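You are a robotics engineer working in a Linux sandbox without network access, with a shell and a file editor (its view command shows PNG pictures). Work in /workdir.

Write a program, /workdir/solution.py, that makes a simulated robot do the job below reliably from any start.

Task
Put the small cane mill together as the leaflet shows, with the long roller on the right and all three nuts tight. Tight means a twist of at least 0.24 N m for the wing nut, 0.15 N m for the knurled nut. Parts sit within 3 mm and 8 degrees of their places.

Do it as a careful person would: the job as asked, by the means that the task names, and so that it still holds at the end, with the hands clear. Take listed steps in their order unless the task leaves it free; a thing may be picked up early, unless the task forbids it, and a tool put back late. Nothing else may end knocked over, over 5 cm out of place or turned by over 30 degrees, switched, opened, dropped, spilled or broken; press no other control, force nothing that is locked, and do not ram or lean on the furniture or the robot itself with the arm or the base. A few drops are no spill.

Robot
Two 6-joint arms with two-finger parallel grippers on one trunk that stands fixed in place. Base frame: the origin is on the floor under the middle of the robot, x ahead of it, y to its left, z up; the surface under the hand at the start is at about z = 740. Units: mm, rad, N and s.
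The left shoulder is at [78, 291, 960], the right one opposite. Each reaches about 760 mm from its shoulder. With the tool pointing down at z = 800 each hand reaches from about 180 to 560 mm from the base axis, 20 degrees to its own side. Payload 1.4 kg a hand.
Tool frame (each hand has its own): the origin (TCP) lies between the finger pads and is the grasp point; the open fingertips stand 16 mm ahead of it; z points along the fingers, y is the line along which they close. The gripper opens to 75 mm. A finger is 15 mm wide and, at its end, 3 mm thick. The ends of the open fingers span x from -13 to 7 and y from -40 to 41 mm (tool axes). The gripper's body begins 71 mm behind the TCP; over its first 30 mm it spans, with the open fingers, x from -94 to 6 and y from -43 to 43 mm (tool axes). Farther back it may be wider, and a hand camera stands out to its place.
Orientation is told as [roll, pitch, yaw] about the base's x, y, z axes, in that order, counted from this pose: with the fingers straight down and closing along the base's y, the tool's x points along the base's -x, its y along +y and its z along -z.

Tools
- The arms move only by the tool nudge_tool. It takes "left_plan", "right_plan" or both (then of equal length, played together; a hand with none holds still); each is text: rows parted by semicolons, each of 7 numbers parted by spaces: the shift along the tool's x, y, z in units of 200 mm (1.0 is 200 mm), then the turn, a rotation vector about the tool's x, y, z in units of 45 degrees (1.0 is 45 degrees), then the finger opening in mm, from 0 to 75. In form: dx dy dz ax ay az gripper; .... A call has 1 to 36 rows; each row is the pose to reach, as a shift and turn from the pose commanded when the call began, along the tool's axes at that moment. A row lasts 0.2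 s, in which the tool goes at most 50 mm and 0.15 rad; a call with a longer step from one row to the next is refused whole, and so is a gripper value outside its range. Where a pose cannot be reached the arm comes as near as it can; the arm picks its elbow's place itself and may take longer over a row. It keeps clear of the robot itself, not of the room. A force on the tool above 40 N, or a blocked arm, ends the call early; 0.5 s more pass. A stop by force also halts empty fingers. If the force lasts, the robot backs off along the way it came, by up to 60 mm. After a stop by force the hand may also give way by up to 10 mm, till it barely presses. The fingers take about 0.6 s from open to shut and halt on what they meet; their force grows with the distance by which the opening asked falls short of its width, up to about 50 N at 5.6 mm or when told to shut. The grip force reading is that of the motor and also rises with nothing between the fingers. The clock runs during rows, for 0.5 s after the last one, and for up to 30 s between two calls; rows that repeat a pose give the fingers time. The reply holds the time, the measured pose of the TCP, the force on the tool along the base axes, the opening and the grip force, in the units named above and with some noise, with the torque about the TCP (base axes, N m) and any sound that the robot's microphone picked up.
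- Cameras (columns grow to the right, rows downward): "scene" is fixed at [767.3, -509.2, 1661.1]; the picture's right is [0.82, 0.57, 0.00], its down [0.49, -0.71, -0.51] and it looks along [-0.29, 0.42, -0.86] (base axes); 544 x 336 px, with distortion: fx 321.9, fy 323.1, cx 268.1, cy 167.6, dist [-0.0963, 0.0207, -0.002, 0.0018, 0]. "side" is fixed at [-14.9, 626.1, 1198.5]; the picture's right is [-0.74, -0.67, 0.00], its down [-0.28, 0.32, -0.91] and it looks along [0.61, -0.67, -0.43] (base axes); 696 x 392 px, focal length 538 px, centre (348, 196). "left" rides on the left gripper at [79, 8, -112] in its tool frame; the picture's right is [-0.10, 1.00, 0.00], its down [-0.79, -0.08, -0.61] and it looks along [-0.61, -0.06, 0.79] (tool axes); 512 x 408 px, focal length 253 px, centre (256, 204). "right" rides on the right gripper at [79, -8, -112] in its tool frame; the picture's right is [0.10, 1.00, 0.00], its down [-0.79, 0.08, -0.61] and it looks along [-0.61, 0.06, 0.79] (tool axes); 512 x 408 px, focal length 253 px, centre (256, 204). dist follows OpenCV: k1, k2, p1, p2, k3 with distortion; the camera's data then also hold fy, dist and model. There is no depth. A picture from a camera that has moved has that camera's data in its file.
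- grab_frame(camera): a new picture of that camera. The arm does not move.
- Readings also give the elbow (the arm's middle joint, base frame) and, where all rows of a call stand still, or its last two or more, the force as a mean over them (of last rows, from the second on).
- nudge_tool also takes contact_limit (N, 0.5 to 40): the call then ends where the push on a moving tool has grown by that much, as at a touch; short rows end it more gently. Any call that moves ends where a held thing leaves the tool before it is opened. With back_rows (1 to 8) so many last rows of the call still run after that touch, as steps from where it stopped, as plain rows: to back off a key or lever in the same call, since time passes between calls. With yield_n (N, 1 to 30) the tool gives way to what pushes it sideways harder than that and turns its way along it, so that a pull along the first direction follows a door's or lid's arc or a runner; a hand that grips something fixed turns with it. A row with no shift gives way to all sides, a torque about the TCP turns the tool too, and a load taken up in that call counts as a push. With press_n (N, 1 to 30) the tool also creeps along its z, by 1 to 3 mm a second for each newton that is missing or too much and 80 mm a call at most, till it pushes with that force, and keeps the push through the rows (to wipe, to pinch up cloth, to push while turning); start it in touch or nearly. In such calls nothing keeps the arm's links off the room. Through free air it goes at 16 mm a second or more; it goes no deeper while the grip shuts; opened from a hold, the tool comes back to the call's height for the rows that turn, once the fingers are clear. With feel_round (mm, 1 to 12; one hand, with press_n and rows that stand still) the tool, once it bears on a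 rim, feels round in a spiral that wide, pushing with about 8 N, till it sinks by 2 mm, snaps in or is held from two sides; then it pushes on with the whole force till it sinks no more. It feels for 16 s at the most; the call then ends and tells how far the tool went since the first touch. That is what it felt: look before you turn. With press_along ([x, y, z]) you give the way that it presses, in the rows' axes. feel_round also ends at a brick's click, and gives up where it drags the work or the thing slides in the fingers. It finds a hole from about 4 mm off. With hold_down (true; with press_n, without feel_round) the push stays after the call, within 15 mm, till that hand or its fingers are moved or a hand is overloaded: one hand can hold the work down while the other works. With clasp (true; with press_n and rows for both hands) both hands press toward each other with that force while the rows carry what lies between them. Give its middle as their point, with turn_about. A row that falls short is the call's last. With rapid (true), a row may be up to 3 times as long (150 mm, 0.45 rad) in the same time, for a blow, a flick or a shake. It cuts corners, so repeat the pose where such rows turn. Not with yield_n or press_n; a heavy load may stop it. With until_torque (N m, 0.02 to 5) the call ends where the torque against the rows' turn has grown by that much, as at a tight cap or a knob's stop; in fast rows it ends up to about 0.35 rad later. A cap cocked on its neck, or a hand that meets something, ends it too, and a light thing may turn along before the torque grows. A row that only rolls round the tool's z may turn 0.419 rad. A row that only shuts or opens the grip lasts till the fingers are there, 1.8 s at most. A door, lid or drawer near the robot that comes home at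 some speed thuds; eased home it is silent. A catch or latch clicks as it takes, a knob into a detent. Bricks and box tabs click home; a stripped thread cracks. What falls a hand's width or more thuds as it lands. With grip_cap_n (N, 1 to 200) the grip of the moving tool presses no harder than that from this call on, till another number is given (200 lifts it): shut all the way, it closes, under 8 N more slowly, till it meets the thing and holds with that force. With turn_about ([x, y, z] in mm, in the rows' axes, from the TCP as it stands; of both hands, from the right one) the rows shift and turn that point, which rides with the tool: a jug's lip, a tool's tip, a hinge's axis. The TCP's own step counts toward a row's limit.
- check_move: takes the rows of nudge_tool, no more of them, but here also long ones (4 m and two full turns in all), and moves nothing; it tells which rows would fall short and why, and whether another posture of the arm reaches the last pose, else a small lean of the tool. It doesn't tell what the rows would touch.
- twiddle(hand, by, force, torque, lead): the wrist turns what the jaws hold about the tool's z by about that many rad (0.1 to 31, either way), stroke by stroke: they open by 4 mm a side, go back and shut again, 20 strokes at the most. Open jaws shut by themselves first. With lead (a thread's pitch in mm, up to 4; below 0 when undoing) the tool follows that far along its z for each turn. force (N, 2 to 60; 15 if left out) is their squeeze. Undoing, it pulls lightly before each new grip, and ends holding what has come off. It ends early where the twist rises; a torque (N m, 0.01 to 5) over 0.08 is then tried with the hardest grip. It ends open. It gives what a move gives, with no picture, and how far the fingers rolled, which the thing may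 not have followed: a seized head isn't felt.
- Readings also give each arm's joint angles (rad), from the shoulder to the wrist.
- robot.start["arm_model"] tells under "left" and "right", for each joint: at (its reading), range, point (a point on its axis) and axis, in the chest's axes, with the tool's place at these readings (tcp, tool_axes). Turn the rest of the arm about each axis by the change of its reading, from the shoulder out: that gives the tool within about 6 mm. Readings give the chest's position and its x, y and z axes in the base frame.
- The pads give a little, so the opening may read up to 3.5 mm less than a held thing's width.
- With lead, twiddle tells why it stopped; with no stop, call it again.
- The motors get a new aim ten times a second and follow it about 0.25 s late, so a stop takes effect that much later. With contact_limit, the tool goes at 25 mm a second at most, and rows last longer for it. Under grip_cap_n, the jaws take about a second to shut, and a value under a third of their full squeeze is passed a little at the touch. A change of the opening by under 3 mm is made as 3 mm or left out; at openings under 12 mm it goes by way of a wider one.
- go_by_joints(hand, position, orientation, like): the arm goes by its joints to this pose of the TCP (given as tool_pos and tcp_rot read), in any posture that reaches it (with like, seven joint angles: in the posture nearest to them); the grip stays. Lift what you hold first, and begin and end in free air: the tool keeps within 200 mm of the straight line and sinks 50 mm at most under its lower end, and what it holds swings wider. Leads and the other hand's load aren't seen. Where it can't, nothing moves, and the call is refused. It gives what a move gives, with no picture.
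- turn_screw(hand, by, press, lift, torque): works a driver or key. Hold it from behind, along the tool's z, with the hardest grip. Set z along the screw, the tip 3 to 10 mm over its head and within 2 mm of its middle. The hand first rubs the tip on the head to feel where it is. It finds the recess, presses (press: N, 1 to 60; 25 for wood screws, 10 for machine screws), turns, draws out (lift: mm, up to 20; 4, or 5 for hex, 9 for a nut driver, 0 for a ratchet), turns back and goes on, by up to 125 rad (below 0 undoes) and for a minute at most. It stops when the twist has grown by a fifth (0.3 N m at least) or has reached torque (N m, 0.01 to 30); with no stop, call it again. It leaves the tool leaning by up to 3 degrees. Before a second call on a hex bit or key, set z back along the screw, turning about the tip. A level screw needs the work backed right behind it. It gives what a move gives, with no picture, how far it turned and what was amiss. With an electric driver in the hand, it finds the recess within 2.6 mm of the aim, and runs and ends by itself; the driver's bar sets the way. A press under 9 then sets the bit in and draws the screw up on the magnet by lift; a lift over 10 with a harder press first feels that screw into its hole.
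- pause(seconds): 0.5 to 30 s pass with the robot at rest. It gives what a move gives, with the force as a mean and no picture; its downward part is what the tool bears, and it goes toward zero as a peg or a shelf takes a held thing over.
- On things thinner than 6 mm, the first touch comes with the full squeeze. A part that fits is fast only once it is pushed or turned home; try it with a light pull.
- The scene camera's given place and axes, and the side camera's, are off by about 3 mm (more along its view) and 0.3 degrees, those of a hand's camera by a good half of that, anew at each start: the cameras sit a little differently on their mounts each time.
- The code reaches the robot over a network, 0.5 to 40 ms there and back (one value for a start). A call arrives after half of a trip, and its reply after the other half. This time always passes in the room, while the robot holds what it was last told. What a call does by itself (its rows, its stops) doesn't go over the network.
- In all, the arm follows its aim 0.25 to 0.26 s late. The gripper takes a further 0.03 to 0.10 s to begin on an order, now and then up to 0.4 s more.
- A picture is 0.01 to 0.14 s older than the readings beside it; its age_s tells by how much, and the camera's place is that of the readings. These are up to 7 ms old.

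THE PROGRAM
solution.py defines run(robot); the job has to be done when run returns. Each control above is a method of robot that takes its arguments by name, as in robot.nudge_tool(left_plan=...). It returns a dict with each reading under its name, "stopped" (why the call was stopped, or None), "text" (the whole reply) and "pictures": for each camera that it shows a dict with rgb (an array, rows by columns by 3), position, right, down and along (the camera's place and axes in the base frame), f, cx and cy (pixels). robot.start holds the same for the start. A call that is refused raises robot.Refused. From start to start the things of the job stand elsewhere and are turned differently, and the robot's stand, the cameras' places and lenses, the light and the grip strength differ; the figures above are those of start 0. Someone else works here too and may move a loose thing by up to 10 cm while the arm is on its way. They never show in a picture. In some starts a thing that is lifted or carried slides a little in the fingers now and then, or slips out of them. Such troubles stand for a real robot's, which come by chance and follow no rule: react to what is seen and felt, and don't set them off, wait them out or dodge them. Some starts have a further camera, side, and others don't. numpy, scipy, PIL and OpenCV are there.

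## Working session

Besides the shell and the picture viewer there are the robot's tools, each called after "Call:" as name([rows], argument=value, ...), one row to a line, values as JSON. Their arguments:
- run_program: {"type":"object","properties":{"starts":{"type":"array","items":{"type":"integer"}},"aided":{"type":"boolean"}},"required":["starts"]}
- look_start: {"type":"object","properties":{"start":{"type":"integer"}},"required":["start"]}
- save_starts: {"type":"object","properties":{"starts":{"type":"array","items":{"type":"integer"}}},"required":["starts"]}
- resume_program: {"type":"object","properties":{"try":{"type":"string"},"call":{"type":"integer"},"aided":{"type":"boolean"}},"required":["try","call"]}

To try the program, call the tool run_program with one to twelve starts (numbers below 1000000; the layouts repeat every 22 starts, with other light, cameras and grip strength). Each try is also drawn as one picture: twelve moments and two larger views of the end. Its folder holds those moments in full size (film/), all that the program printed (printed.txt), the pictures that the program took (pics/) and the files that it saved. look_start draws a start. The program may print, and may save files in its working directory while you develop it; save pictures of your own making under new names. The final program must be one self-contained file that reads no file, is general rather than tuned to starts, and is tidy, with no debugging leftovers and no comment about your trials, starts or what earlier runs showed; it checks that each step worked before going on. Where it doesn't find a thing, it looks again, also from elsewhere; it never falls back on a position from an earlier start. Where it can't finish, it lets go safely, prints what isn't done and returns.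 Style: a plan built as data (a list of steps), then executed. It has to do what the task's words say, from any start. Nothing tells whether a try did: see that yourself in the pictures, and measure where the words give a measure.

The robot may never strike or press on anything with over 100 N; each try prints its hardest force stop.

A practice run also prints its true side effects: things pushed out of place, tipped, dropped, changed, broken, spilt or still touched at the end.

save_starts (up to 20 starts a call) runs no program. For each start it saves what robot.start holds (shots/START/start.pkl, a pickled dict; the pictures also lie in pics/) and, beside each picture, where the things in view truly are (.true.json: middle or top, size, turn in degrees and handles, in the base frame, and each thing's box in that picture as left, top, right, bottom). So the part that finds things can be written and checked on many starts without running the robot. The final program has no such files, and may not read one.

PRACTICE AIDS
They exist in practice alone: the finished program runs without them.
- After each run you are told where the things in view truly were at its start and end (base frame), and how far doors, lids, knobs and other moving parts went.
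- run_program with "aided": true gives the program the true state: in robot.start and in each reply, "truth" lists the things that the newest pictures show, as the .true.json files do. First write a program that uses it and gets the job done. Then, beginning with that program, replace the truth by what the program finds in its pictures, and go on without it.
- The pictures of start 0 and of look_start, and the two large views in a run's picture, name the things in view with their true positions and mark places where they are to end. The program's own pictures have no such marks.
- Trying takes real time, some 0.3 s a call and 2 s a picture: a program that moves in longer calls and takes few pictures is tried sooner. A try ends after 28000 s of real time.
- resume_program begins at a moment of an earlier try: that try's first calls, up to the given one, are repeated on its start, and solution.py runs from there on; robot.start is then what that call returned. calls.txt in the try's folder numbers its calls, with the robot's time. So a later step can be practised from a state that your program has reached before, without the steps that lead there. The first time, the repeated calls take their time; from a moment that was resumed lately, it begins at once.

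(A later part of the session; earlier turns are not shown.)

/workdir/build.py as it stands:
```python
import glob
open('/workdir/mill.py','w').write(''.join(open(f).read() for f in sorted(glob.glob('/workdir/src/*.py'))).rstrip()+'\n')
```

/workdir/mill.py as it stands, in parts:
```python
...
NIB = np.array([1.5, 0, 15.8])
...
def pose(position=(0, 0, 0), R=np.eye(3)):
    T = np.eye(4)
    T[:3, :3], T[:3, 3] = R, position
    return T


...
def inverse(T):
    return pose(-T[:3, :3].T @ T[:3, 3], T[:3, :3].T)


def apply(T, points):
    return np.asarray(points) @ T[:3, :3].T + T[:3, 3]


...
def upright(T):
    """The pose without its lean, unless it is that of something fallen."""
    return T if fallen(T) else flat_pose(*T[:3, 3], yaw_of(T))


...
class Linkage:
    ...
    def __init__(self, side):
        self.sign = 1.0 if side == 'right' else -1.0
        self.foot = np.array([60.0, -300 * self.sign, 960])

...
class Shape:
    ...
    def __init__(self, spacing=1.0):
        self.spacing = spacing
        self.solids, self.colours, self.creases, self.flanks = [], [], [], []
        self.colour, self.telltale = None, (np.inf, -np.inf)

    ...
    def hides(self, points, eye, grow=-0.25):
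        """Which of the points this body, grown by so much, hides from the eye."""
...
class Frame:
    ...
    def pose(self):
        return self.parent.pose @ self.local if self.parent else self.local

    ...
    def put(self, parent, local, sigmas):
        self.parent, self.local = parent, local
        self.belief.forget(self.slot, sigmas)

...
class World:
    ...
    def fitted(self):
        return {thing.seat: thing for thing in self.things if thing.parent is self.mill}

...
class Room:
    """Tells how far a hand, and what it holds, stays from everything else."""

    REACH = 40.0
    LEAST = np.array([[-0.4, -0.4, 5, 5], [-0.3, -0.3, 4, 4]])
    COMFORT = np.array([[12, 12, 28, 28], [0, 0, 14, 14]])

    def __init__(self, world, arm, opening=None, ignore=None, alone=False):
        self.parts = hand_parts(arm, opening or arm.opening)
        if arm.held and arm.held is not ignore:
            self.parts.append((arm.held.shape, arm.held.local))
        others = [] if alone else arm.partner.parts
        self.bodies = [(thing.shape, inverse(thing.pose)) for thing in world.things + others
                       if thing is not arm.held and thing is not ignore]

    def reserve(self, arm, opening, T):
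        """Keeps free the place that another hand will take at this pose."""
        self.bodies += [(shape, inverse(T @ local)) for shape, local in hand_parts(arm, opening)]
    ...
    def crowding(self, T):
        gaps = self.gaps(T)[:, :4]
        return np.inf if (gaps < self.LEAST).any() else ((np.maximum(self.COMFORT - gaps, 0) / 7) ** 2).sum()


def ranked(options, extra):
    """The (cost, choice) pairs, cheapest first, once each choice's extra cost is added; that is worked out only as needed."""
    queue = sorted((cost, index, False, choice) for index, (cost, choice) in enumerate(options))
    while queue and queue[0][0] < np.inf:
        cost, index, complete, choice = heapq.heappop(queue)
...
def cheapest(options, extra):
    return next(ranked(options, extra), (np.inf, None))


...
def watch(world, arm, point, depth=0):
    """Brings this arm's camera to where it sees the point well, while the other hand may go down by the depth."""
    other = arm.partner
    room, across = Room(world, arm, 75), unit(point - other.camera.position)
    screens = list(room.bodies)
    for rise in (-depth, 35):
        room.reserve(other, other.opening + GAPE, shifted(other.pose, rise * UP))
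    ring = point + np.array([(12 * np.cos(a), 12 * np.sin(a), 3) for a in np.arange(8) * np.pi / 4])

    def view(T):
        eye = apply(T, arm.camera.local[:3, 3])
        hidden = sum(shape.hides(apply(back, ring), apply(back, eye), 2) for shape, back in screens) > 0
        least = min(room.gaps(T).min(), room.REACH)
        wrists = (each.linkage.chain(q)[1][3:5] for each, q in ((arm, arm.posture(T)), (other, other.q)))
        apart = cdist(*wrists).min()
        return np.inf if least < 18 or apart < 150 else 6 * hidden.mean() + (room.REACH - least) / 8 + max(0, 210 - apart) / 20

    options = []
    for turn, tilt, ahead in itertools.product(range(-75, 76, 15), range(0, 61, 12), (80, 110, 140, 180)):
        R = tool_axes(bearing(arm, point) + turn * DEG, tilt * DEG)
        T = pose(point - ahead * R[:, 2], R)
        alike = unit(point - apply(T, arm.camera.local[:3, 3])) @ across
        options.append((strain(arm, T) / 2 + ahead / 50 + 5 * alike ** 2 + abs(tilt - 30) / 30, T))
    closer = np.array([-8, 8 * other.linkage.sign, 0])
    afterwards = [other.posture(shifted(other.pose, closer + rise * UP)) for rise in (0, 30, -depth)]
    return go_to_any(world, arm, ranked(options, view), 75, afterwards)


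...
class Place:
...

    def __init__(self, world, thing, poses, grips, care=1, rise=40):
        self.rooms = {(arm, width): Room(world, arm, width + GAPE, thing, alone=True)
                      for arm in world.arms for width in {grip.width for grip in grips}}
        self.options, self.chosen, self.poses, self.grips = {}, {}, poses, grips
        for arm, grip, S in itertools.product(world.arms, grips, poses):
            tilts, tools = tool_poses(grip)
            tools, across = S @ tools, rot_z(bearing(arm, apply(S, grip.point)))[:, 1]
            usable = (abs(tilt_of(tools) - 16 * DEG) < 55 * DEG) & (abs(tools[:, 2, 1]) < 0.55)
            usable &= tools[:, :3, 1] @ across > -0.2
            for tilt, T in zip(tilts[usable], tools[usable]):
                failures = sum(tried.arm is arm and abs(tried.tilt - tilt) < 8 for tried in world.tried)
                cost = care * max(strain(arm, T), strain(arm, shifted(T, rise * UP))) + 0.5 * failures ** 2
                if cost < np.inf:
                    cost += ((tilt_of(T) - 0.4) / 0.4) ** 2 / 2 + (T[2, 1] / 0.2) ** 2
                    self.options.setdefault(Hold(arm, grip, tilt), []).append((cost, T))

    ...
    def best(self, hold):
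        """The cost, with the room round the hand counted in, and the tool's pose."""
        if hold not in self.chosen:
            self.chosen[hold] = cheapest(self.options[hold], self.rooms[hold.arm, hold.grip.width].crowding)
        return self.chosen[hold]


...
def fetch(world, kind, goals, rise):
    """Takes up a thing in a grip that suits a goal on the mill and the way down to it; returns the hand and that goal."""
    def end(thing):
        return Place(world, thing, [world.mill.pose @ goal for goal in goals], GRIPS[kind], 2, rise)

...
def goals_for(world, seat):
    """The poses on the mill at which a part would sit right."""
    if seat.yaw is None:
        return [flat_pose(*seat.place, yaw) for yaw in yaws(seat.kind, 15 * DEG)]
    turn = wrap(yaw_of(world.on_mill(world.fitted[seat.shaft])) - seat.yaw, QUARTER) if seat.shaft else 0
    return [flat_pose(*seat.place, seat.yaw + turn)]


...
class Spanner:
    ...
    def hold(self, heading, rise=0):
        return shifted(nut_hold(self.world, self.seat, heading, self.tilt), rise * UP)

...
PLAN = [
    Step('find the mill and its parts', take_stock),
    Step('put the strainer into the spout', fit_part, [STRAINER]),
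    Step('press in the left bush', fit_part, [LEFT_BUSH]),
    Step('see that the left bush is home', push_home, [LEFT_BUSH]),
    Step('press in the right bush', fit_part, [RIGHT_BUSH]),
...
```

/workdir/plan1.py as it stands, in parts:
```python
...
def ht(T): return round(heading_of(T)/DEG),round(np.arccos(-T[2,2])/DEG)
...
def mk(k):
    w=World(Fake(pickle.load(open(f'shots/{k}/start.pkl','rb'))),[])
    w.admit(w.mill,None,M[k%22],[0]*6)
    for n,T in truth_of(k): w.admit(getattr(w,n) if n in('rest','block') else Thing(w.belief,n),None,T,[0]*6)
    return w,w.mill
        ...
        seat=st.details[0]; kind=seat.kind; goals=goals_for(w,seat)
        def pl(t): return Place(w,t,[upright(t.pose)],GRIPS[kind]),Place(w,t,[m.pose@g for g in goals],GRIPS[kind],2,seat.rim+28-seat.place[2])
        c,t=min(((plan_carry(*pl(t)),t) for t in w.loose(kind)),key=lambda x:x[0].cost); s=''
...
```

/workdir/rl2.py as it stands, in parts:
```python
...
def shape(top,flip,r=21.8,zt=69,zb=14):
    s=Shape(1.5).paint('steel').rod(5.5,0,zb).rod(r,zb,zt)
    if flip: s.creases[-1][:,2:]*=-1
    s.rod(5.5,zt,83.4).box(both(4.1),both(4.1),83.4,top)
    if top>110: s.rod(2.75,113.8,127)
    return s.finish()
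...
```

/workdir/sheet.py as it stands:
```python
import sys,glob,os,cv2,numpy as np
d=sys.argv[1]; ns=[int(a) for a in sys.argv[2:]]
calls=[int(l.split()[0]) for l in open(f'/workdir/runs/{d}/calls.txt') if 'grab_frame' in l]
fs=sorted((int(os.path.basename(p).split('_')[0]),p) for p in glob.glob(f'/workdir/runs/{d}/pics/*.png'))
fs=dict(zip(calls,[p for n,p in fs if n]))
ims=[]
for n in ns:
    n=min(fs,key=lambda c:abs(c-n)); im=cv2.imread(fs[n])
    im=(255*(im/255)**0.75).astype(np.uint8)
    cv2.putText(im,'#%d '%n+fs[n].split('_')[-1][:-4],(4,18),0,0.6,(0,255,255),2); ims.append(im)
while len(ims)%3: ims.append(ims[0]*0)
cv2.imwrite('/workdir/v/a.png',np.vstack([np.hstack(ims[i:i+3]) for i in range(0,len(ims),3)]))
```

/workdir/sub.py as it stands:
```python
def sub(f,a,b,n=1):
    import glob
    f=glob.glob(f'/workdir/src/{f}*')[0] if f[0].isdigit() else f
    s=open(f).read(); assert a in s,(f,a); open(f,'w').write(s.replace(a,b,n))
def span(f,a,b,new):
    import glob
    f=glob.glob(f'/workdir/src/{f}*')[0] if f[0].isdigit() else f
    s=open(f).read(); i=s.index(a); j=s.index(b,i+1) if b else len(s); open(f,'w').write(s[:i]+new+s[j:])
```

View /workdir/v/s90.png

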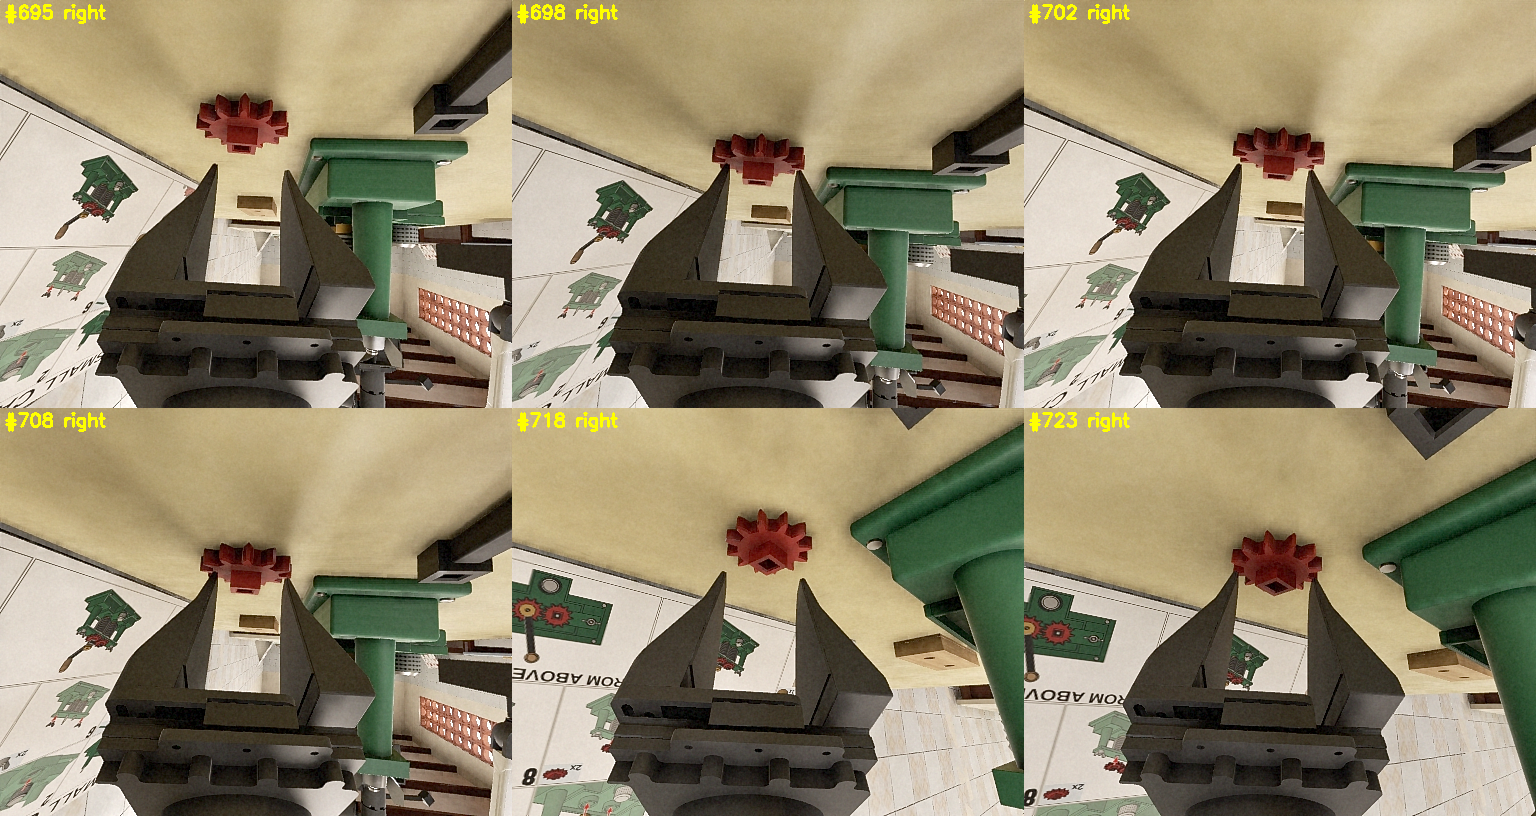

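```bash
cd /workdir && grep -n "def fit_part" -A26 mill.py; grep -n "def goals_for" -A16 mill.py; grep -n "def hold_crank" -A16 mill.py; grep -n "^NIB" mill.py
cat > plan3.py <<'E'
from plan1 import *
RING=np.array([(12*np.cos(a),12*np.sin(a),3) for a in np.arange(8)*np.pi/4])
def hid(w,arm,t,T):
    ring,eye=apply(T,NIB)+RING,apply(T,arm.camera.local[:3,3]); H={}
    for x in w.things:
        if x is not t:
            h=x.shape.hides(apply(inverse(x.pose),ring),apply(inverse(x.pose),eye),2)
            if h.any(): H[x.kind]=H.get(x.kind,False)|h
    return ''.join('[%s %d]'%(k[:5],h.sum()) for k,h in H.items())
for k in [int(a) for a in sys.argv[1:]] or range(22):
    w,m=mk(k); out=[]; t0=time.process_time(); cur={}
    def take(w,t,c):
        cur['t']=t; a,b=upright(t.pose)@c.tool,c.goal@c.tool
        out.append('%s %s%.0f %d/%d%s>%d%s'%(t.kind[:3],c.arm.side[0],c.cost,*ht(a),hid(w,c.arm,t,a).upper(),ht(b)[0],hid(w,c.arm,t,b)))
    mill.take=take; mill.find=mill.inspect=lambda *a:0
    mill.set_down=lambda w,a,T:cur['t'].put(None,upright(T),[0]*6)
    for st in PLAN:
        if st.action is tighten: w.fitted[st.details[0]].local[2,3]=st.details[0].tight
        if st.action is not fit_part: continue
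        seat=st.details[0]; w.tried=[]
        arm,goal=mill.fetch(w,seat.kind,goals_for(w,seat),max(40,seat.rim+10-seat.place[2]))
        cur['t'].put(m,goal,[0]*6); cur['t'].seat=seat
    print(k,'%.0fs'%(time.process_time()-t0),' | '.join(out),flush=True)
E
nproc; (python3 plan3.py $(seq 0 10) > v/p3a.txt & python3 plan3.py $(seq 11 21) > v/p3b.txt; wait); cat v/p3a.txt v/p3b.txt > v/p3_old.txt; cat v/p3_old.txt
```

```text
2160:def fit_part(world, seat):
2161-    if seat not in world.fitted:
2162-        if covered(world, seat):
2163-            raise Trouble(f'another part lies over the seat of the {seat.kind}')
2164-        arm, goal = fetch(world, seat.kind, goals_for(world, seat), max(40, seat.rim + 10 - seat.place[2]))
2165-        thing = arm.held
2166-        thing.seat = seat
2167-        Insertion(world, arm, seat, goal, world.mill).run()
2168-        for other in world.fitted.values():
2169-            world.belief.loosen(other.slot, [0.2, 0.2, 0.1, *[wobble(world, other)] * 2, 0.03 * (other.kind != 'plate')])
2170-        let_go(world, arm, world.mill, goal, [0.5] * 3 + [0.02] * 3)
2171-        examine(world, arm, thing)
2172-    highest = seat.rim if seat.way is Insertion.press else seat.place[2] + 4.5
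2173-    if not (seat.tight or seat.place[2]) - 4.5 < world.on_mill(world.fitted[seat])[2, 3] < highest:
2174-        suppose_seated(world, world.fitted[seat])
2175-        raise Trouble(f'the {seat.kind} does not sit at its height')
2176-
2177-
2178-def push_home(world, seat):
2179-    """Pushes a bush down with both fingertips if it stands proud or askew."""
2180-    bush = world.fitted[seat]
2181-    for force in (30, 36):
2182-        T = world.on_mill(bush)
2183-        if T[2, 3] + bush.shape.girth * lean_of(T) < seat.place[2] + 0.8:
2184-            return
2185-        carry = plan_hold(place_of(world, bush, [PUSH]))
2186-        reach(world, bush, carry, GAPE)
2087:def goals_for(world, seat):
2088-    """The poses on the mill at which a part would sit right."""
2089-    if seat.yaw is None:
2090-        return [flat_pose(*seat.place, yaw) for yaw in yaws(seat.kind, 15 * DEG)]
2091-    turn = wrap(yaw_of(world.on_mill(world.fitted[seat.shaft])) - seat.yaw, QUARTER) if seat.shaft else 0
2092-    return [flat_pose(*seat.place, seat.yaw + turn)]
2093-
2094-
2095-def put_in_seat(world, thing, lean):
2096-    T = flat_pose(*thing.seat.place, yaw_of(world.on_mill(thing)))
2097-    world.admit(thing, world.mill, T, [0.6, 0.6, 40 * lean, lean, max(lean, 0.1 * (thing.kind == 'crank')), 0.04])
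2098-
2099-
2100-def suppose_seated(world, thing):
2101-    """Leaves it to the next review to tell whether the part is in its seat."""
2102-    put_in_seat(world, thing, 0.06)
2103-    thing.misses = world.MISSING
2339:def hold_crank(world, seat, nut_seat):
2340-    """One hand takes the crank by its knob and holds it level, out of the way of the hand that turns the nut."""
2341-    crank, sweep = world.fitted[seat], plan_sweep(world, nut_seat, world.arms)
2342-    place = place_of(world, crank, KNOB_GRIPS)
2343-    place.options = {hold: options for hold, options in place.options.items() if hold.arm is not sweep.arm}
2344-    for room, share in itertools.product(place.rooms.values(), (0.2, 0.5, 0.8)):
2345-        heading = sweep.first + share * (sweep.last - sweep.first)
2346-        room.reserve(sweep.arm, NUT_GAPE[nut_seat.kind], nut_hold(world, nut_seat, heading, sweep.tilt))
2347-    carry = plan_hold(place)
2348-    world.belief.loosen(crank.slot, CRANK_PLAY)
2349-    grasp(world, crank, carry)
2350-    world.steadying = carry.arm
2351-    world.admit(crank, world.mill, flat_pose(*seat.place, seat.yaw), [1, 1, 1, 0.03, 0.03, 0.03])
2352-    carry.arm.glide(tool_on(crank, carry), 3)
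2353-
2354-
2355-def free_crank(world):
23:NIB = np.array([1.5, 0, 15.8])
2
0 3s str l1 -9/30>-43 | bus r1 39/30>62 | bus l2 -10/40>-43 | sho l1 -14/40>-28 | lon l1 -14/45>-43 | pla l7 -51/55>-88[mill 5][short 4] | win l1 -23/40>7 | win r0 30/25>42 | gea r1 -7/35>62[short 2] | gea r1 0/35>47[long  1] | cra r0 -80/25>105 | cra r1 90/40>47[long  4] | knu r0 12/35>47
1 3s str l1 -8/30>-45 | bus l2 -24/45>0 | bus l2 -17/40>-45 | sho l1 8/40>-30 | lon l1 8/45>-45 | pla r5 56/50>90[mill 5][long  4] | win l1 4/40>5 | win r0 8/30>40 | gea r2 28/35>60[short 2] | gea r1 21/35>45[long  1] | cra r0 80/20>-90 | cra r1 90/40>45[long  4] | knu r0 2/35>45
2 4s str l1 -1/30>-45 | bus r1 -7/30>60 | bus l2 -22/40>-45 | sho l1 3/40>-30 | lon l1 3/45>-45 | pla r8 83/50>90[mill 5][long  5] | win r1 7/45>5[mill 1] | win r2 -55/35>40 | gea r1 -1/35>60[short 2] | gea r1 35/30>15 | gea r1 -30/35>45[long  1] | cra r0 -55/10>120 | cra r1 90/40>45[long  4] | knu r0 -7/35>45
3 3s str l1 -2/25>-46 | bus r1 51/40>29 | bus l2 -71/40>-46 | sho l1 12/40>-31 | lon l2 12/50>-46 | pla r6 100/45>89[mill 5][long  5] | win l1 -32/35>4 | win r0 16/25>39 | gea r1 -17/35[CRANK 8]>59[short 2] | gea r1 66/35>44[long  1] | cra r0 -11/25>15 | cra r1 -60/40>44[long  4] | knu r0 -2/35>44
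4 3s str l1 -5/30>-45 | bus r1 -3/30>60 | bus l2 -27/40>-45 | sho l1 30/45>-30 | lon l4 -60/60>-45 | pla r5 65/50>90[mill 5][long  5] | win r1 16/45>5[mill 1] | win r1 -9/45>40[mill 1] | gea r1 0/35[CRANK 1]>60[short 2] | gea r3 8/45>45[long  1] | cra r0 -61/10>120 | cra r1 90/40>45[long  4] | knu r0 -17/35>45
5 5s str l1 3/30>-45 | bus l2 -17/45>0 | bus l2 -58/40>-45 | sho l1 13/40>-30 | lon l3 13/45>-45 | pla r6 73/50>90[mill 5][long  4] | win r2 -16/45>5[mill 1] | win r0 -25/30>40 | gea r2 -7/40>60[short 2] | gea r4 58/45>30 | gea r1 -15/35>45[long  1] | cra r0 0/35>15 | cra r2 -60/45>45[long  4] | knu r0 3/35>45
6 4s str l2 -25/40>-45 | bus r1 44/30>60 | bus r1 -25/35>-45 | sho l2 -4/50>-30 | lon l4 -4/55>-45 | pla l0 -95/20>-90 | pla r5 90/45>90[mill 5][long  5] | win r1 21/35>5 | win r0 -41/25>40 | gea r0 15/30>60[short 2] | gea r2 -1/40>45[long  1] | cra r0 -20/25>0 | cra r1 -60/35>45[long  4] | knu r0 -13/30>45
7 4s str l1 -47/30>-45 | bus l2 -16/45>0 | bus l2 -12/40>-45 | sho l1 15/40>-30 | lon l2 15/50>-45 | pla r9 74/45>90[mill 5][long  5] | win l1 -52/40>5 | win r0 -2/25>40 | gea r1 15/35>60[short 2] | gea r4 30/40>45[long  1] | cra r4 -92/35>45[long  4] | knu r0 7/35>45
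8 3s str l1 -1/30>-46 | bus r1 -3/30>59 | bus l2 -22/40>-46 | sho l1 -56/45>-31 | lon l4 -56/55>-46 | pla r5 68/50>89[mill 5][long  4] | win l1 -8/40>4 | win r0 0/25>39 | gea r2 -22/35>59[short 2] | gea r2 34/45>44[long  1] | cra r1 -80/30>105 | cra r1 90/40>44[long  4] | knu r0 -1/35>44
9 4s str l1 -6/25>-44 | bus l2 -30/45>1 | bus l2 -23/40>-44 | sho l1 22/45>-29 | lon l5 -68/60>-44 | pla l8 -73/55>-89[mill 5][short 4] | win l1 -46/40>6 | win r0 9/30>41 | gea r2 7/40>61[short 2] | gea r1 6/35>46[long  1] | cra r0 -18/25>30 | cra r2 -60/40>46[long  4] | knu r0 1/35>31
10 3s str l1 -19/30>-45 | bus r1 40/35>45 | bus l2 -20/40>-45 | sho l1 -22/45>-30 | lon l1 -22/45>-45 | pla r5 95/50>90[mill 5][long  4] | win r1 12/45>5[mill 1] | win r0 -19/25>40 | gea r1 31/35>60[short 2] | gea r1 31/30>45[long  1] | cra r0 -9/25>15 | cra r1 -60/40>45[long  4] | knu r0 -16/35>45
11 4s str l1 -8/30>-45 | bus r2 33/45>30[strai 2] | bus l2 -12/40>-45 | sho l1 26/45>-30 | lon l4 -64/60>-45 | pla l12 -80/55>-90[mill 5][short 4] | win l1 -40/40>5 | win r0 1/30>40 | gea r2 2/40>60[short 2] | gea r2 58/45>15 | gea r1 -30/35>45[long  1] | cra r0 -77/20>105 | cra r2 90/45>45[long  4] | knu r0 1/35>30
12 4s str l1 -4/30>-44 | bus l2 -22/45>1 | bus l2 -18/40>-44 | sho l1 7/40>-29 | lon l2 7/50>-44 | pla r8 71/50>91[mill 5][long  5] | win l1 13/40>6 | win r0 22/25>41 | gea r2 0/40>61[short 2] | gea r4 61/45>46[long  1] | cra r0 63/25>-90 | cra r1 90/40>46[long  4] | knu r0 7/35>46
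13 3s str l1 -5/25>-45 | bus r1 10/30>60 | bus l2 -14/40>-45 | sho l1 1/40>-30 | lon l1 1/45>-45 | pla r5 88/50>90[mill 5][long  4] | win r2 46/45>5[mill 1] | win r0 -1/25>40 | gea r1 31/35>60[short 2] | gea r2 -7/45>45[long  1] | cra r3 -72/40>45[long  4] | knu r0 -11/35>45
14 3s str l1 -5/25>-48 | bus r1 45/35>42 | bus l2 -9/40>-48 | sho l1 9/40>-33 | lon l1 9/45>-48 | pla l0 -61/20>30 | pla r4 30/45>87[mill 5][long  5] | win l1 3/40>2 | win r0 1/25>37 | gea r1 -1/35>57[short 2] | gea r1 -3/30>42[long  1] | cra r0 -7/25>15 | cra r1 -60/40>42[long  4] | knu r0 -15/35>42
15 4s str l1 -5/30>-44 | bus r1 29/30>61 | bus l2 -60/40>-44 | sho l1 23/40>-29 | lon l2 23/50>-44 | pla l10 -68/55>-89[mill 5][short 4] | win r1 3/45>6[mill 1] | win r0 30/30>41 | gea r1 7/35>61[short 2] | gea r1 -7/35>46[long  1] | cra r0 -78/30>105 | cra r1 90/40>46[long  4] | knu r0 -14/35>46
16 3s str l1 5/25>-44 | bus r1 25/35>46 | bus l2 -27/40>-44 | sho l1 -22/45>-29 | lon l1 -22/45>-44 | pla r8 82/50>91[mill 5][long  4] | win l1 3/35>6 | win r0 34/30>41 | gea r2 -3/40>61[short 2] | gea r1 24/40>46[long  1] | cra r0 -15/25>30 | cra r2 -60/45>46[long  4] | knu r0 7/35>31
17 3s str l1 -5/25>-46 | bus r1 29/40>29 | bus l2 -10/40>-46 | sho l1 -18/45>-31 | lon l1 -18/45>-46 | pla l8 -52/55>-91[mill 5][short 4] | win l1 -55/35>4 | win r0 42/25>39 | gea r1 -28/35>59[short 2] | gea r1 28/40>15 | gea r1 -15/30>44[long  1] | cra r0 -21/25>30 | cra r1 -60/40>44[long  4] | knu r0 -8/35>44
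18 4s str l1 -24/30>-45 | bus l2 -24/45>0 | bus l2 -52/40>-45 | sho l1 12/40>-30 | lon l1 12/45>-45 | pla r5 108/50>90[mill 5][long  4] | win l1 -29/40>5 | win r0 -9/25>40 | gea r2 -18/40>60[short 2] | gea r1 24/40>45[long  1] | cra r0 -76/20>90 | cra r1 60/40>45[long  4] | knu r0 4/35>45
19 6s str l1 -11/20>-35 | bus l1 -17/35>10 | bus l4 -90/50>-35[strai 8] | sho l1 1/45>-50 | lon l4 1/45[MILL 8]>-65 | pla l0 -65/20>-90 | pla r2 90/45>70[mill 4][long  6] | win l1 -1/45>-15[mill 2] | win r0 20/30>20 | gea r1 -3/35>40[short 1] | gea r2 27/50>15 | gea r1 60/30>25[long  2] | cra r0 -44/35>60 | cra r1 0/40>25[long  2] | knu r0 -7/30>25
20 3s str l1 26/25>-44 | bus r1 -36/30>61 | bus l2 -11/40>-44 | sho l1 20/40>-29 | lon l4 20/50>-44 | pla l6 -75/55>-89[mill 5][short 4] | win l1 -42/35>6 | win r0 9/25>41 | gea r2 8/35>61[short 2] | gea r5 34/40>46[long  1] | cra r0 96/20>-90 | cra r1 90/40>46[long  4] | knu r0 -1/35>46
21 4s str l1 -13/30>-44 | bus r1 27/35>46 | bus l2 -57/40>-44 | sho l1 2/40>-29 | lon l2 2/50>-44 | pla l9 -60/55>-89[mill 5][short 4] | win l1 -7/40>6 | win r0 -19/25>41 | gea r2 17/35>61[short 2] | gea r1 -4/35>46[long  1] | cra r1 -44/15>120 | cra r1 90/40>46[long  4] | knu r0 -4/35>46
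```

```bash
cd /workdir && python3 - <<'E'
from sub import *
sub('70','''    COMFORT = np.array([[12, 12, 28, 28], [0, 0, 14, 14]])
''','''    COMFORT = np.array([[12, 12, 28, 28], [0, 0, 14, 14]])
    RING = np.array([(12 * np.cos(a), 12 * np.sin(a), 3) for a in np.arange(8) * np.pi / 4])
''')
sub('70','''                       if thing is not arm.held and thing is not ignore]

''','''                       if thing is not arm.held and thing is not ignore]
        self.screens, self.eye = list(self.bodies), arm.camera.local[:3, 3]

''')
sub('70','''((np.maximum(self.COMFORT - gaps, 0) / 7) ** 2).sum()
''','''((np.maximum(self.COMFORT - gaps, 0) / 7) ** 2).sum()

    def hidden(self, point, T):
        """The share of a point's surroundings that the hand's camera cannot see with the tool at this pose."""
        ring, eye = point + self.RING, apply(T, self.eye)
        return np.any([shape.hides(apply(back, ring), apply(back, eye), 2) for shape, back in self.screens], 0).mean()
''')
sub('70','''    screens = list(room.bodies)
''','')
sub('70','''    ring = point + np.array([(12 * np.cos(a), 12 * np.sin(a), 3) for a in np.arange(8) * np.pi / 4])
''','')
sub('70','''        eye = apply(T, arm.camera.local[:3, 3])
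        hidden = sum(shape.hides(apply(back, ring), apply(back, eye), 2) for shape, back in screens) > 0
''','')
sub('70','''        return np.inf if least < 18 or apart < 150 else 6 * hidden.mean() + (room.REACH - least) / 8 + max(0, 210 - apart) / 20
''','''        if least < 18 or apart < 150:
            return np.inf
        return 6 * room.hidden(point, T) + (room.REACH - least) / 8 + max(0, 210 - apart) / 20
''')
sub('75','''    def __init__(self, world, thing, poses, grips, care=1, rise=40):
''','''    def __init__(self, world, thing, poses, grips, final=False, rise=40):
''')
sub('75','''        self.options, self.chosen, self.poses, self.grips = {}, {}, poses, grips
''','''        self.options, self.chosen, self.poses, self.grips = {}, {}, poses, grips
        self.on_table = thing.parent is None and not final
''')
sub('75','cost = care * max(','cost = (1 + final) * max(')
span('75','''        """The cost, with the room round the hand counted in, and the tool's pose."""''','''        return self.chosen[hold]''','''        """The cost, with the room round the hand and its camera's view counted in, and the tool's pose."""
        def hindrance(T):
            return room.crowding(T) + (16 * room.hidden(apply(T, NIB), T) ** 2 if self.on_table else 0)

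        if hold not in self.chosen:
            room = self.rooms[hold.arm, hold.grip.width]
            self.chosen[hold] = cheapest(self.options[hold], hindrance)
''')
sub('80','GRIPS[kind], 2, rise)','GRIPS[kind], True, rise)')
E
sed -i 's/GRIPS\[kind\],2,/GRIPS[kind],True,/' plan1.py plan2.py
python3 build.py; diff mill.py old/mill081.py; (python3 plan3.py $(seq 0 10) > v/p3a.txt & python3 plan3.py $(seq 11 21) > v/p3b.txt; wait); cat v/p3a.txt v/p3b.txt > v/p3_new.txt; diff <(sed -E 's/ [0-9]+s / /' v/p3_old.txt) <(sed -E 's/ [0-9]+s / /' v/p3_new.txt)
```

```text
1398d1397
<     RING = np.array([(12 * np.cos(a), 12 * np.sin(a), 3) for a in np.arange(8) * np.pi / 4])
1407d1405
<         self.screens, self.eye = list(self.bodies), arm.camera.local[:3, 3]
1430,1434d1427
<     def hidden(self, point, T):
<         """The share of a point's surroundings that the hand's camera cannot see with the tool at this pose."""
<         ring, eye = point + self.RING, apply(T, self.eye)
<         return np.any([shape.hides(apply(back, ring), apply(back, eye), 2) for shape, back in self.screens], 0).mean()
< 
1563a1557
>     screens = list(room.bodies)
1565a1560
>     ring = point + np.array([(12 * np.cos(a), 12 * np.sin(a), 3) for a in np.arange(8) * np.pi / 4])
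1567a1563,1564
>         eye = apply(T, arm.camera.local[:3, 3])
>         hidden = sum(shape.hides(apply(back, ring), apply(back, eye), 2) for shape, back in screens) > 0
1571,1573c1568
<         if least < 18 or apart < 150:
<             return np.inf
<         return 6 * room.hidden(point, T) + (room.REACH - least) / 8 + max(0, 210 - apart) / 20
---
>         return np.inf if least < 18 or apart < 150 else 6 * hidden.mean() + (room.REACH - least) / 8 + max(0, 210 - apart) / 20
1644c1639
<     def __init__(self, world, thing, poses, grips, final=False, rise=40):
---
>     def __init__(self, world, thing, poses, grips, care=1, rise=40):
1648d1642
<         self.on_table = thing.parent is None and not final
1656c1650
<                 cost = (1 + final) * max(strain(arm, T), strain(arm, shifted(T, rise * UP))) + 0.5 * failures ** 2
---
>                 cost = care * max(strain(arm, T), strain(arm, shifted(T, rise * UP))) + 0.5 * failures ** 2
1665,1668c1659
<         """The cost, with the room round the hand and its camera's view counted in, and the tool's pose."""
<         def hindrance(T):
<             return room.crowding(T) + (16 * room.hidden(apply(T, NIB), T) ** 2 if self.on_table else 0)
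< 
---
>         """The cost, with the room round the hand counted in, and the tool's pose."""
1670,1671c1661
<             room = self.rooms[hold.arm, hold.grip.width]
<             self.chosen[hold] = cheapest(self.options[hold], hindrance)
---
>             self.chosen[hold] = cheapest(self.options[hold], self.rooms[hold.arm, hold.grip.width].crowding)
1927c1917
<         return Place(world, thing, [world.mill.pose @ goal for goal in goals], GRIPS[kind], True, rise)
---
>         return Place(world, thing, [world.mill.pose @ goal for goal in goals], GRIPS[kind], 2, rise)
4,5c4,5
< 3 str l1 -2/25>-46 | bus r1 51/40>29 | bus l2 -71/40>-46 | sho l1 12/40>-31 | lon l2 12/50>-46 | pla r6 100/45>89[mill 5][long  5] | win l1 -32/35>4 | win r0 16/25>39 | gea r1 -17/35[CRANK 8]>59[short 2] | gea r1 66/35>44[long  1] | cra r0 -11/25>15 | cra r1 -60/40>44[long  4] | knu r0 -2/35>44
< 4 str l1 -5/30>-45 | bus r1 -3/30>60 | bus l2 -27/40>-45 | sho l1 30/45>-30 | lon l4 -60/60>-45 | pla r5 65/50>90[mill 5][long  5] | win r1 16/45>5[mill 1] | win r1 -9/45>40[mill 1] | gea r1 0/35[CRANK 1]>60[short 2] | gea r3 8/45>45[long  1] | cra r0 -61/10>120 | cra r1 90/40>45[long  4] | knu r0 -17/35>45
---
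> 3 str l1 -2/25>-46 | bus r1 51/40>29 | bus l2 -71/40>-46 | sho l1 12/40>-31 | lon l2 12/50>-46 | pla r6 100/45>89[mill 5][long  5] | win l1 -32/35>4 | win r0 16/25>39 | gea r2 66/35>59[short 2] | gea r3 -17/30[CRANK 3]>44[long  1] | cra r0 -11/25>15 | cra r1 -60/40>44[long  4] | knu r0 -2/35>44
> 4 str l1 -5/30>-45 | bus r1 -3/30>60 | bus l2 -27/40>-45 | sho l1 30/45>-30 | lon l4 -60/60>-45 | pla r5 65/50>90[mill 5][long  5] | win r1 16/45>5[mill 1] | win r1 -9/45>40[mill 1] | gea r2 0/35[CRANK 1]>60[short 2] | gea r3 8/45>45[long  1] | cra r0 -61/10>120 | cra r1 90/40>45[long  4] | knu r0 -17/35>45
20c20
< 19 str l1 -11/20>-35 | bus l1 -17/35>10 | bus l4 -90/50>-35[strai 8] | sho l1 1/45>-50 | lon l4 1/45[MILL 8]>-65 | pla l0 -65/20>-90 | pla r2 90/45>70[mill 4][long  6] | win l1 -1/45>-15[mill 2] | win r0 20/30>20 | gea r1 -3/35>40[short 1] | gea r2 27/50>15 | gea r1 60/30>25[long  2] | cra r0 -44/35>60 | cra r1 0/40>25[long  2] | knu r0 -7/30>25
---
> 19 str l1 -11/20>-35 | bus l1 -17/35>10 | bus l4 -90/50>-35[strai 8] | sho l1 1/45>-50 | lon l20 1/45[MILL 8]>-65 | pla l0 -65/20>-90 | pla r2 90/45>70[mill 4][long  6] | win l1 -1/45>-15[mill 2] | win r0 20/30>20 | gea r1 -3/35>40[short 1] | gea r2 27/50>15 | gea r1 60/30>25[long  2] | cra r0 -44/35>60 | cra r1 0/40>25[long  2] | knu r0 -7/30>25
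```

```bash
cd /workdir && python3 sheet.py 081_start91 801 807 810 813 816 824 830 836 839 && cp v/a.png v/s91b.png
```

```text
(no output)
```

View /workdir/v/s91b.png

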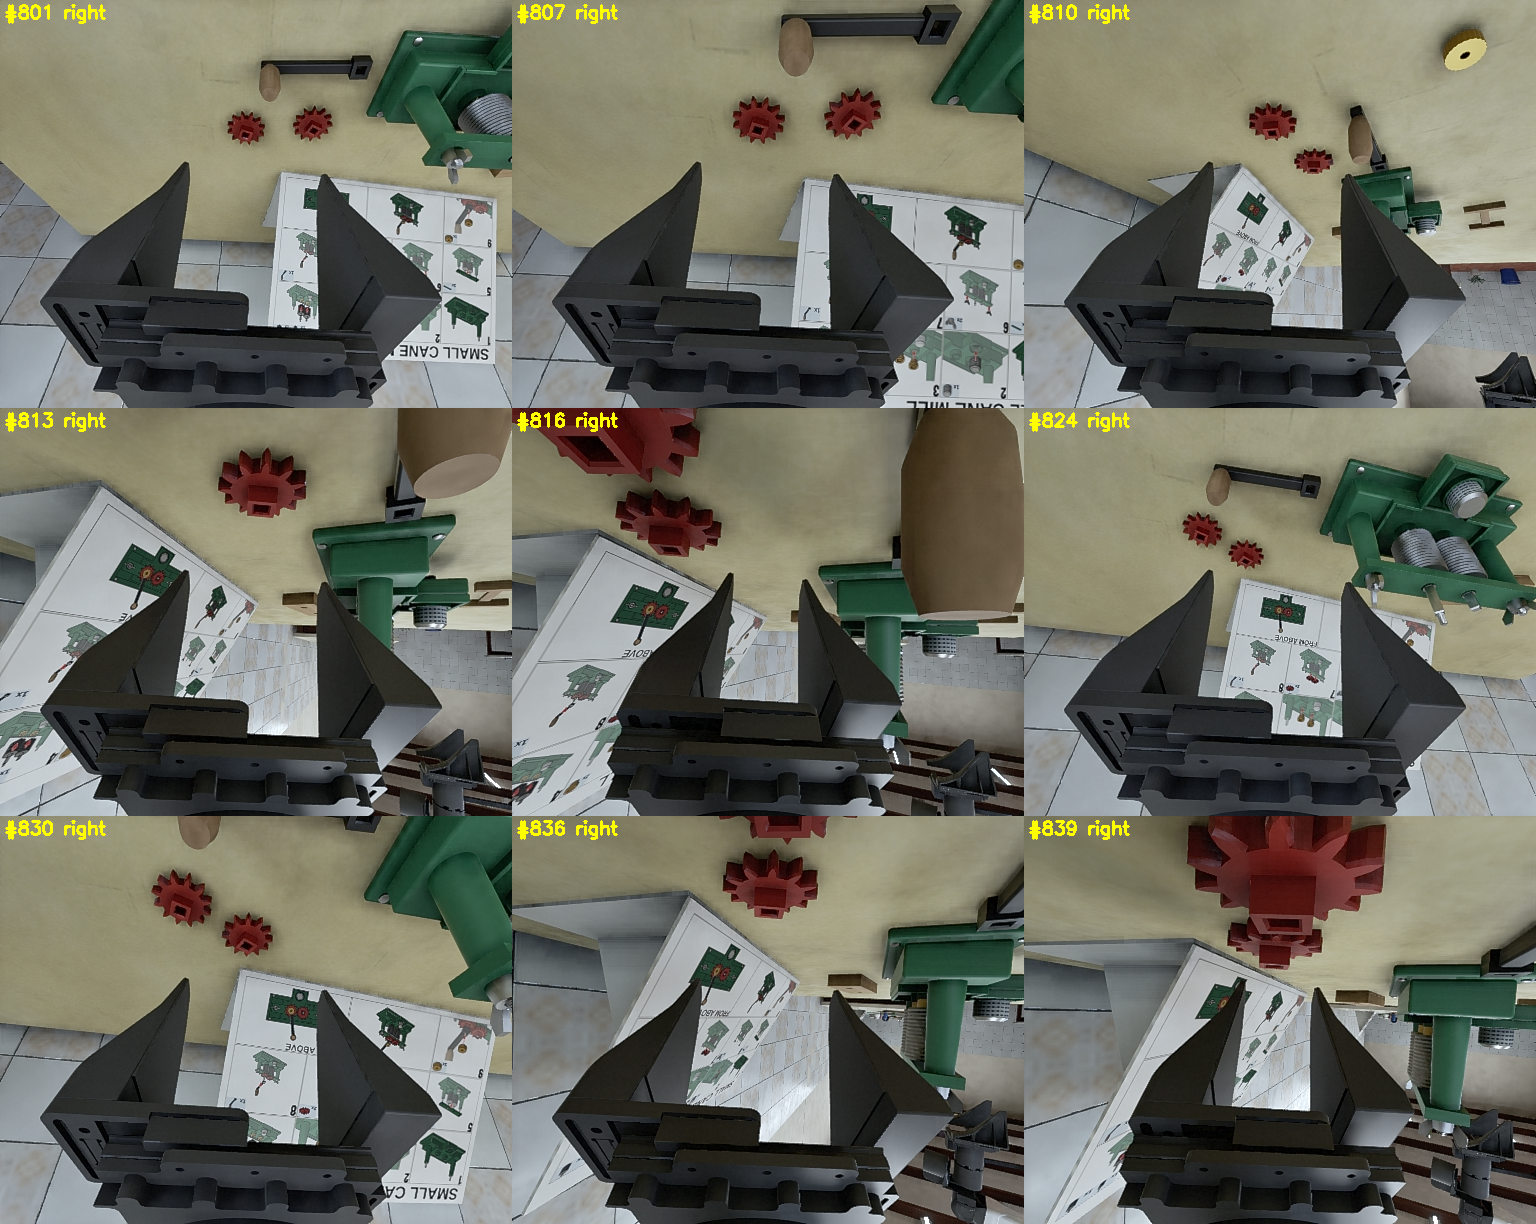

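```bash
cd /workdir && timeout 500 python3 plan2.py 1 8 | cut -c1-220; python3 build.py && cp mill.py solution.py && cp mill.py old/mill082.py && cp -r src old/src082 && awk 'length>130' solution.py | wc -l
```

```text
9 short roller 107 [624. -22.] 18s r6 h-23 t30>h-0 t25 L90 @340,-300 | r0 h-0 t25>h120 t20 L90 @340,-120 | r0 h120 t20>h-30 t20 L90 @390,-60 | l8 h-120 t-30>h-38 t60 L0 @626,132 | l1 h22 t45>h-29 t45 L0
21 bush 180 [606.  -9.] 32s r32 h21 t35>h60 t35 L180 @340,180 | r3 h60 t50>h-30 t-26 L104 @340,-180 | l3 h-30 t50>h-60 t-28 L12 @340,180 | l1 h-30 t40>h-29 t40 L0
18 short roller 74 [642.  30.] 23s l9 h-50 t38>h-0 t55 L90 @440,300 | l0 h90 t20>h-0 t25 L90 @390,300 | l4 h90 t-30>h-33 t60 L0 @624,198 | l1 h-18 t40>h-30 t40 L0
17 long roller 90 [624.  75.] 1s l2 h-22 t40>h60 t40 L90 @390,240 | l5 h60 t-35>h-3 t55 L0 @640,169 | l1 h-3 t45>h-46 t45 L0
13 bush 68 [479. 107.] 2s l4 h-90 t38>h45 t-30 L0 @340,360 | l1 h30 t40>h-30 t40 L0
7 short roller 107 [686.  20.] 24s l15 h-34 t48>h-0 t30 L90 @390,300 | l0 h90 t20>h0 t25 L90 @390,300 | l4 h90 t-30>h-30 t60 L0 @629,204 | l1 h-15 t40>h-30 t40 L0
17 short roller 74 [719. 169.] 22s XXXX
8 strainer 90 [513. 101.] 21s l2 h-51 t35>h60 t35 L90 @390,300 | l3 h60 t-25>h0 t50 L15 @490,300 | l1 h-0 t30>h-46 t30 L0
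0
```

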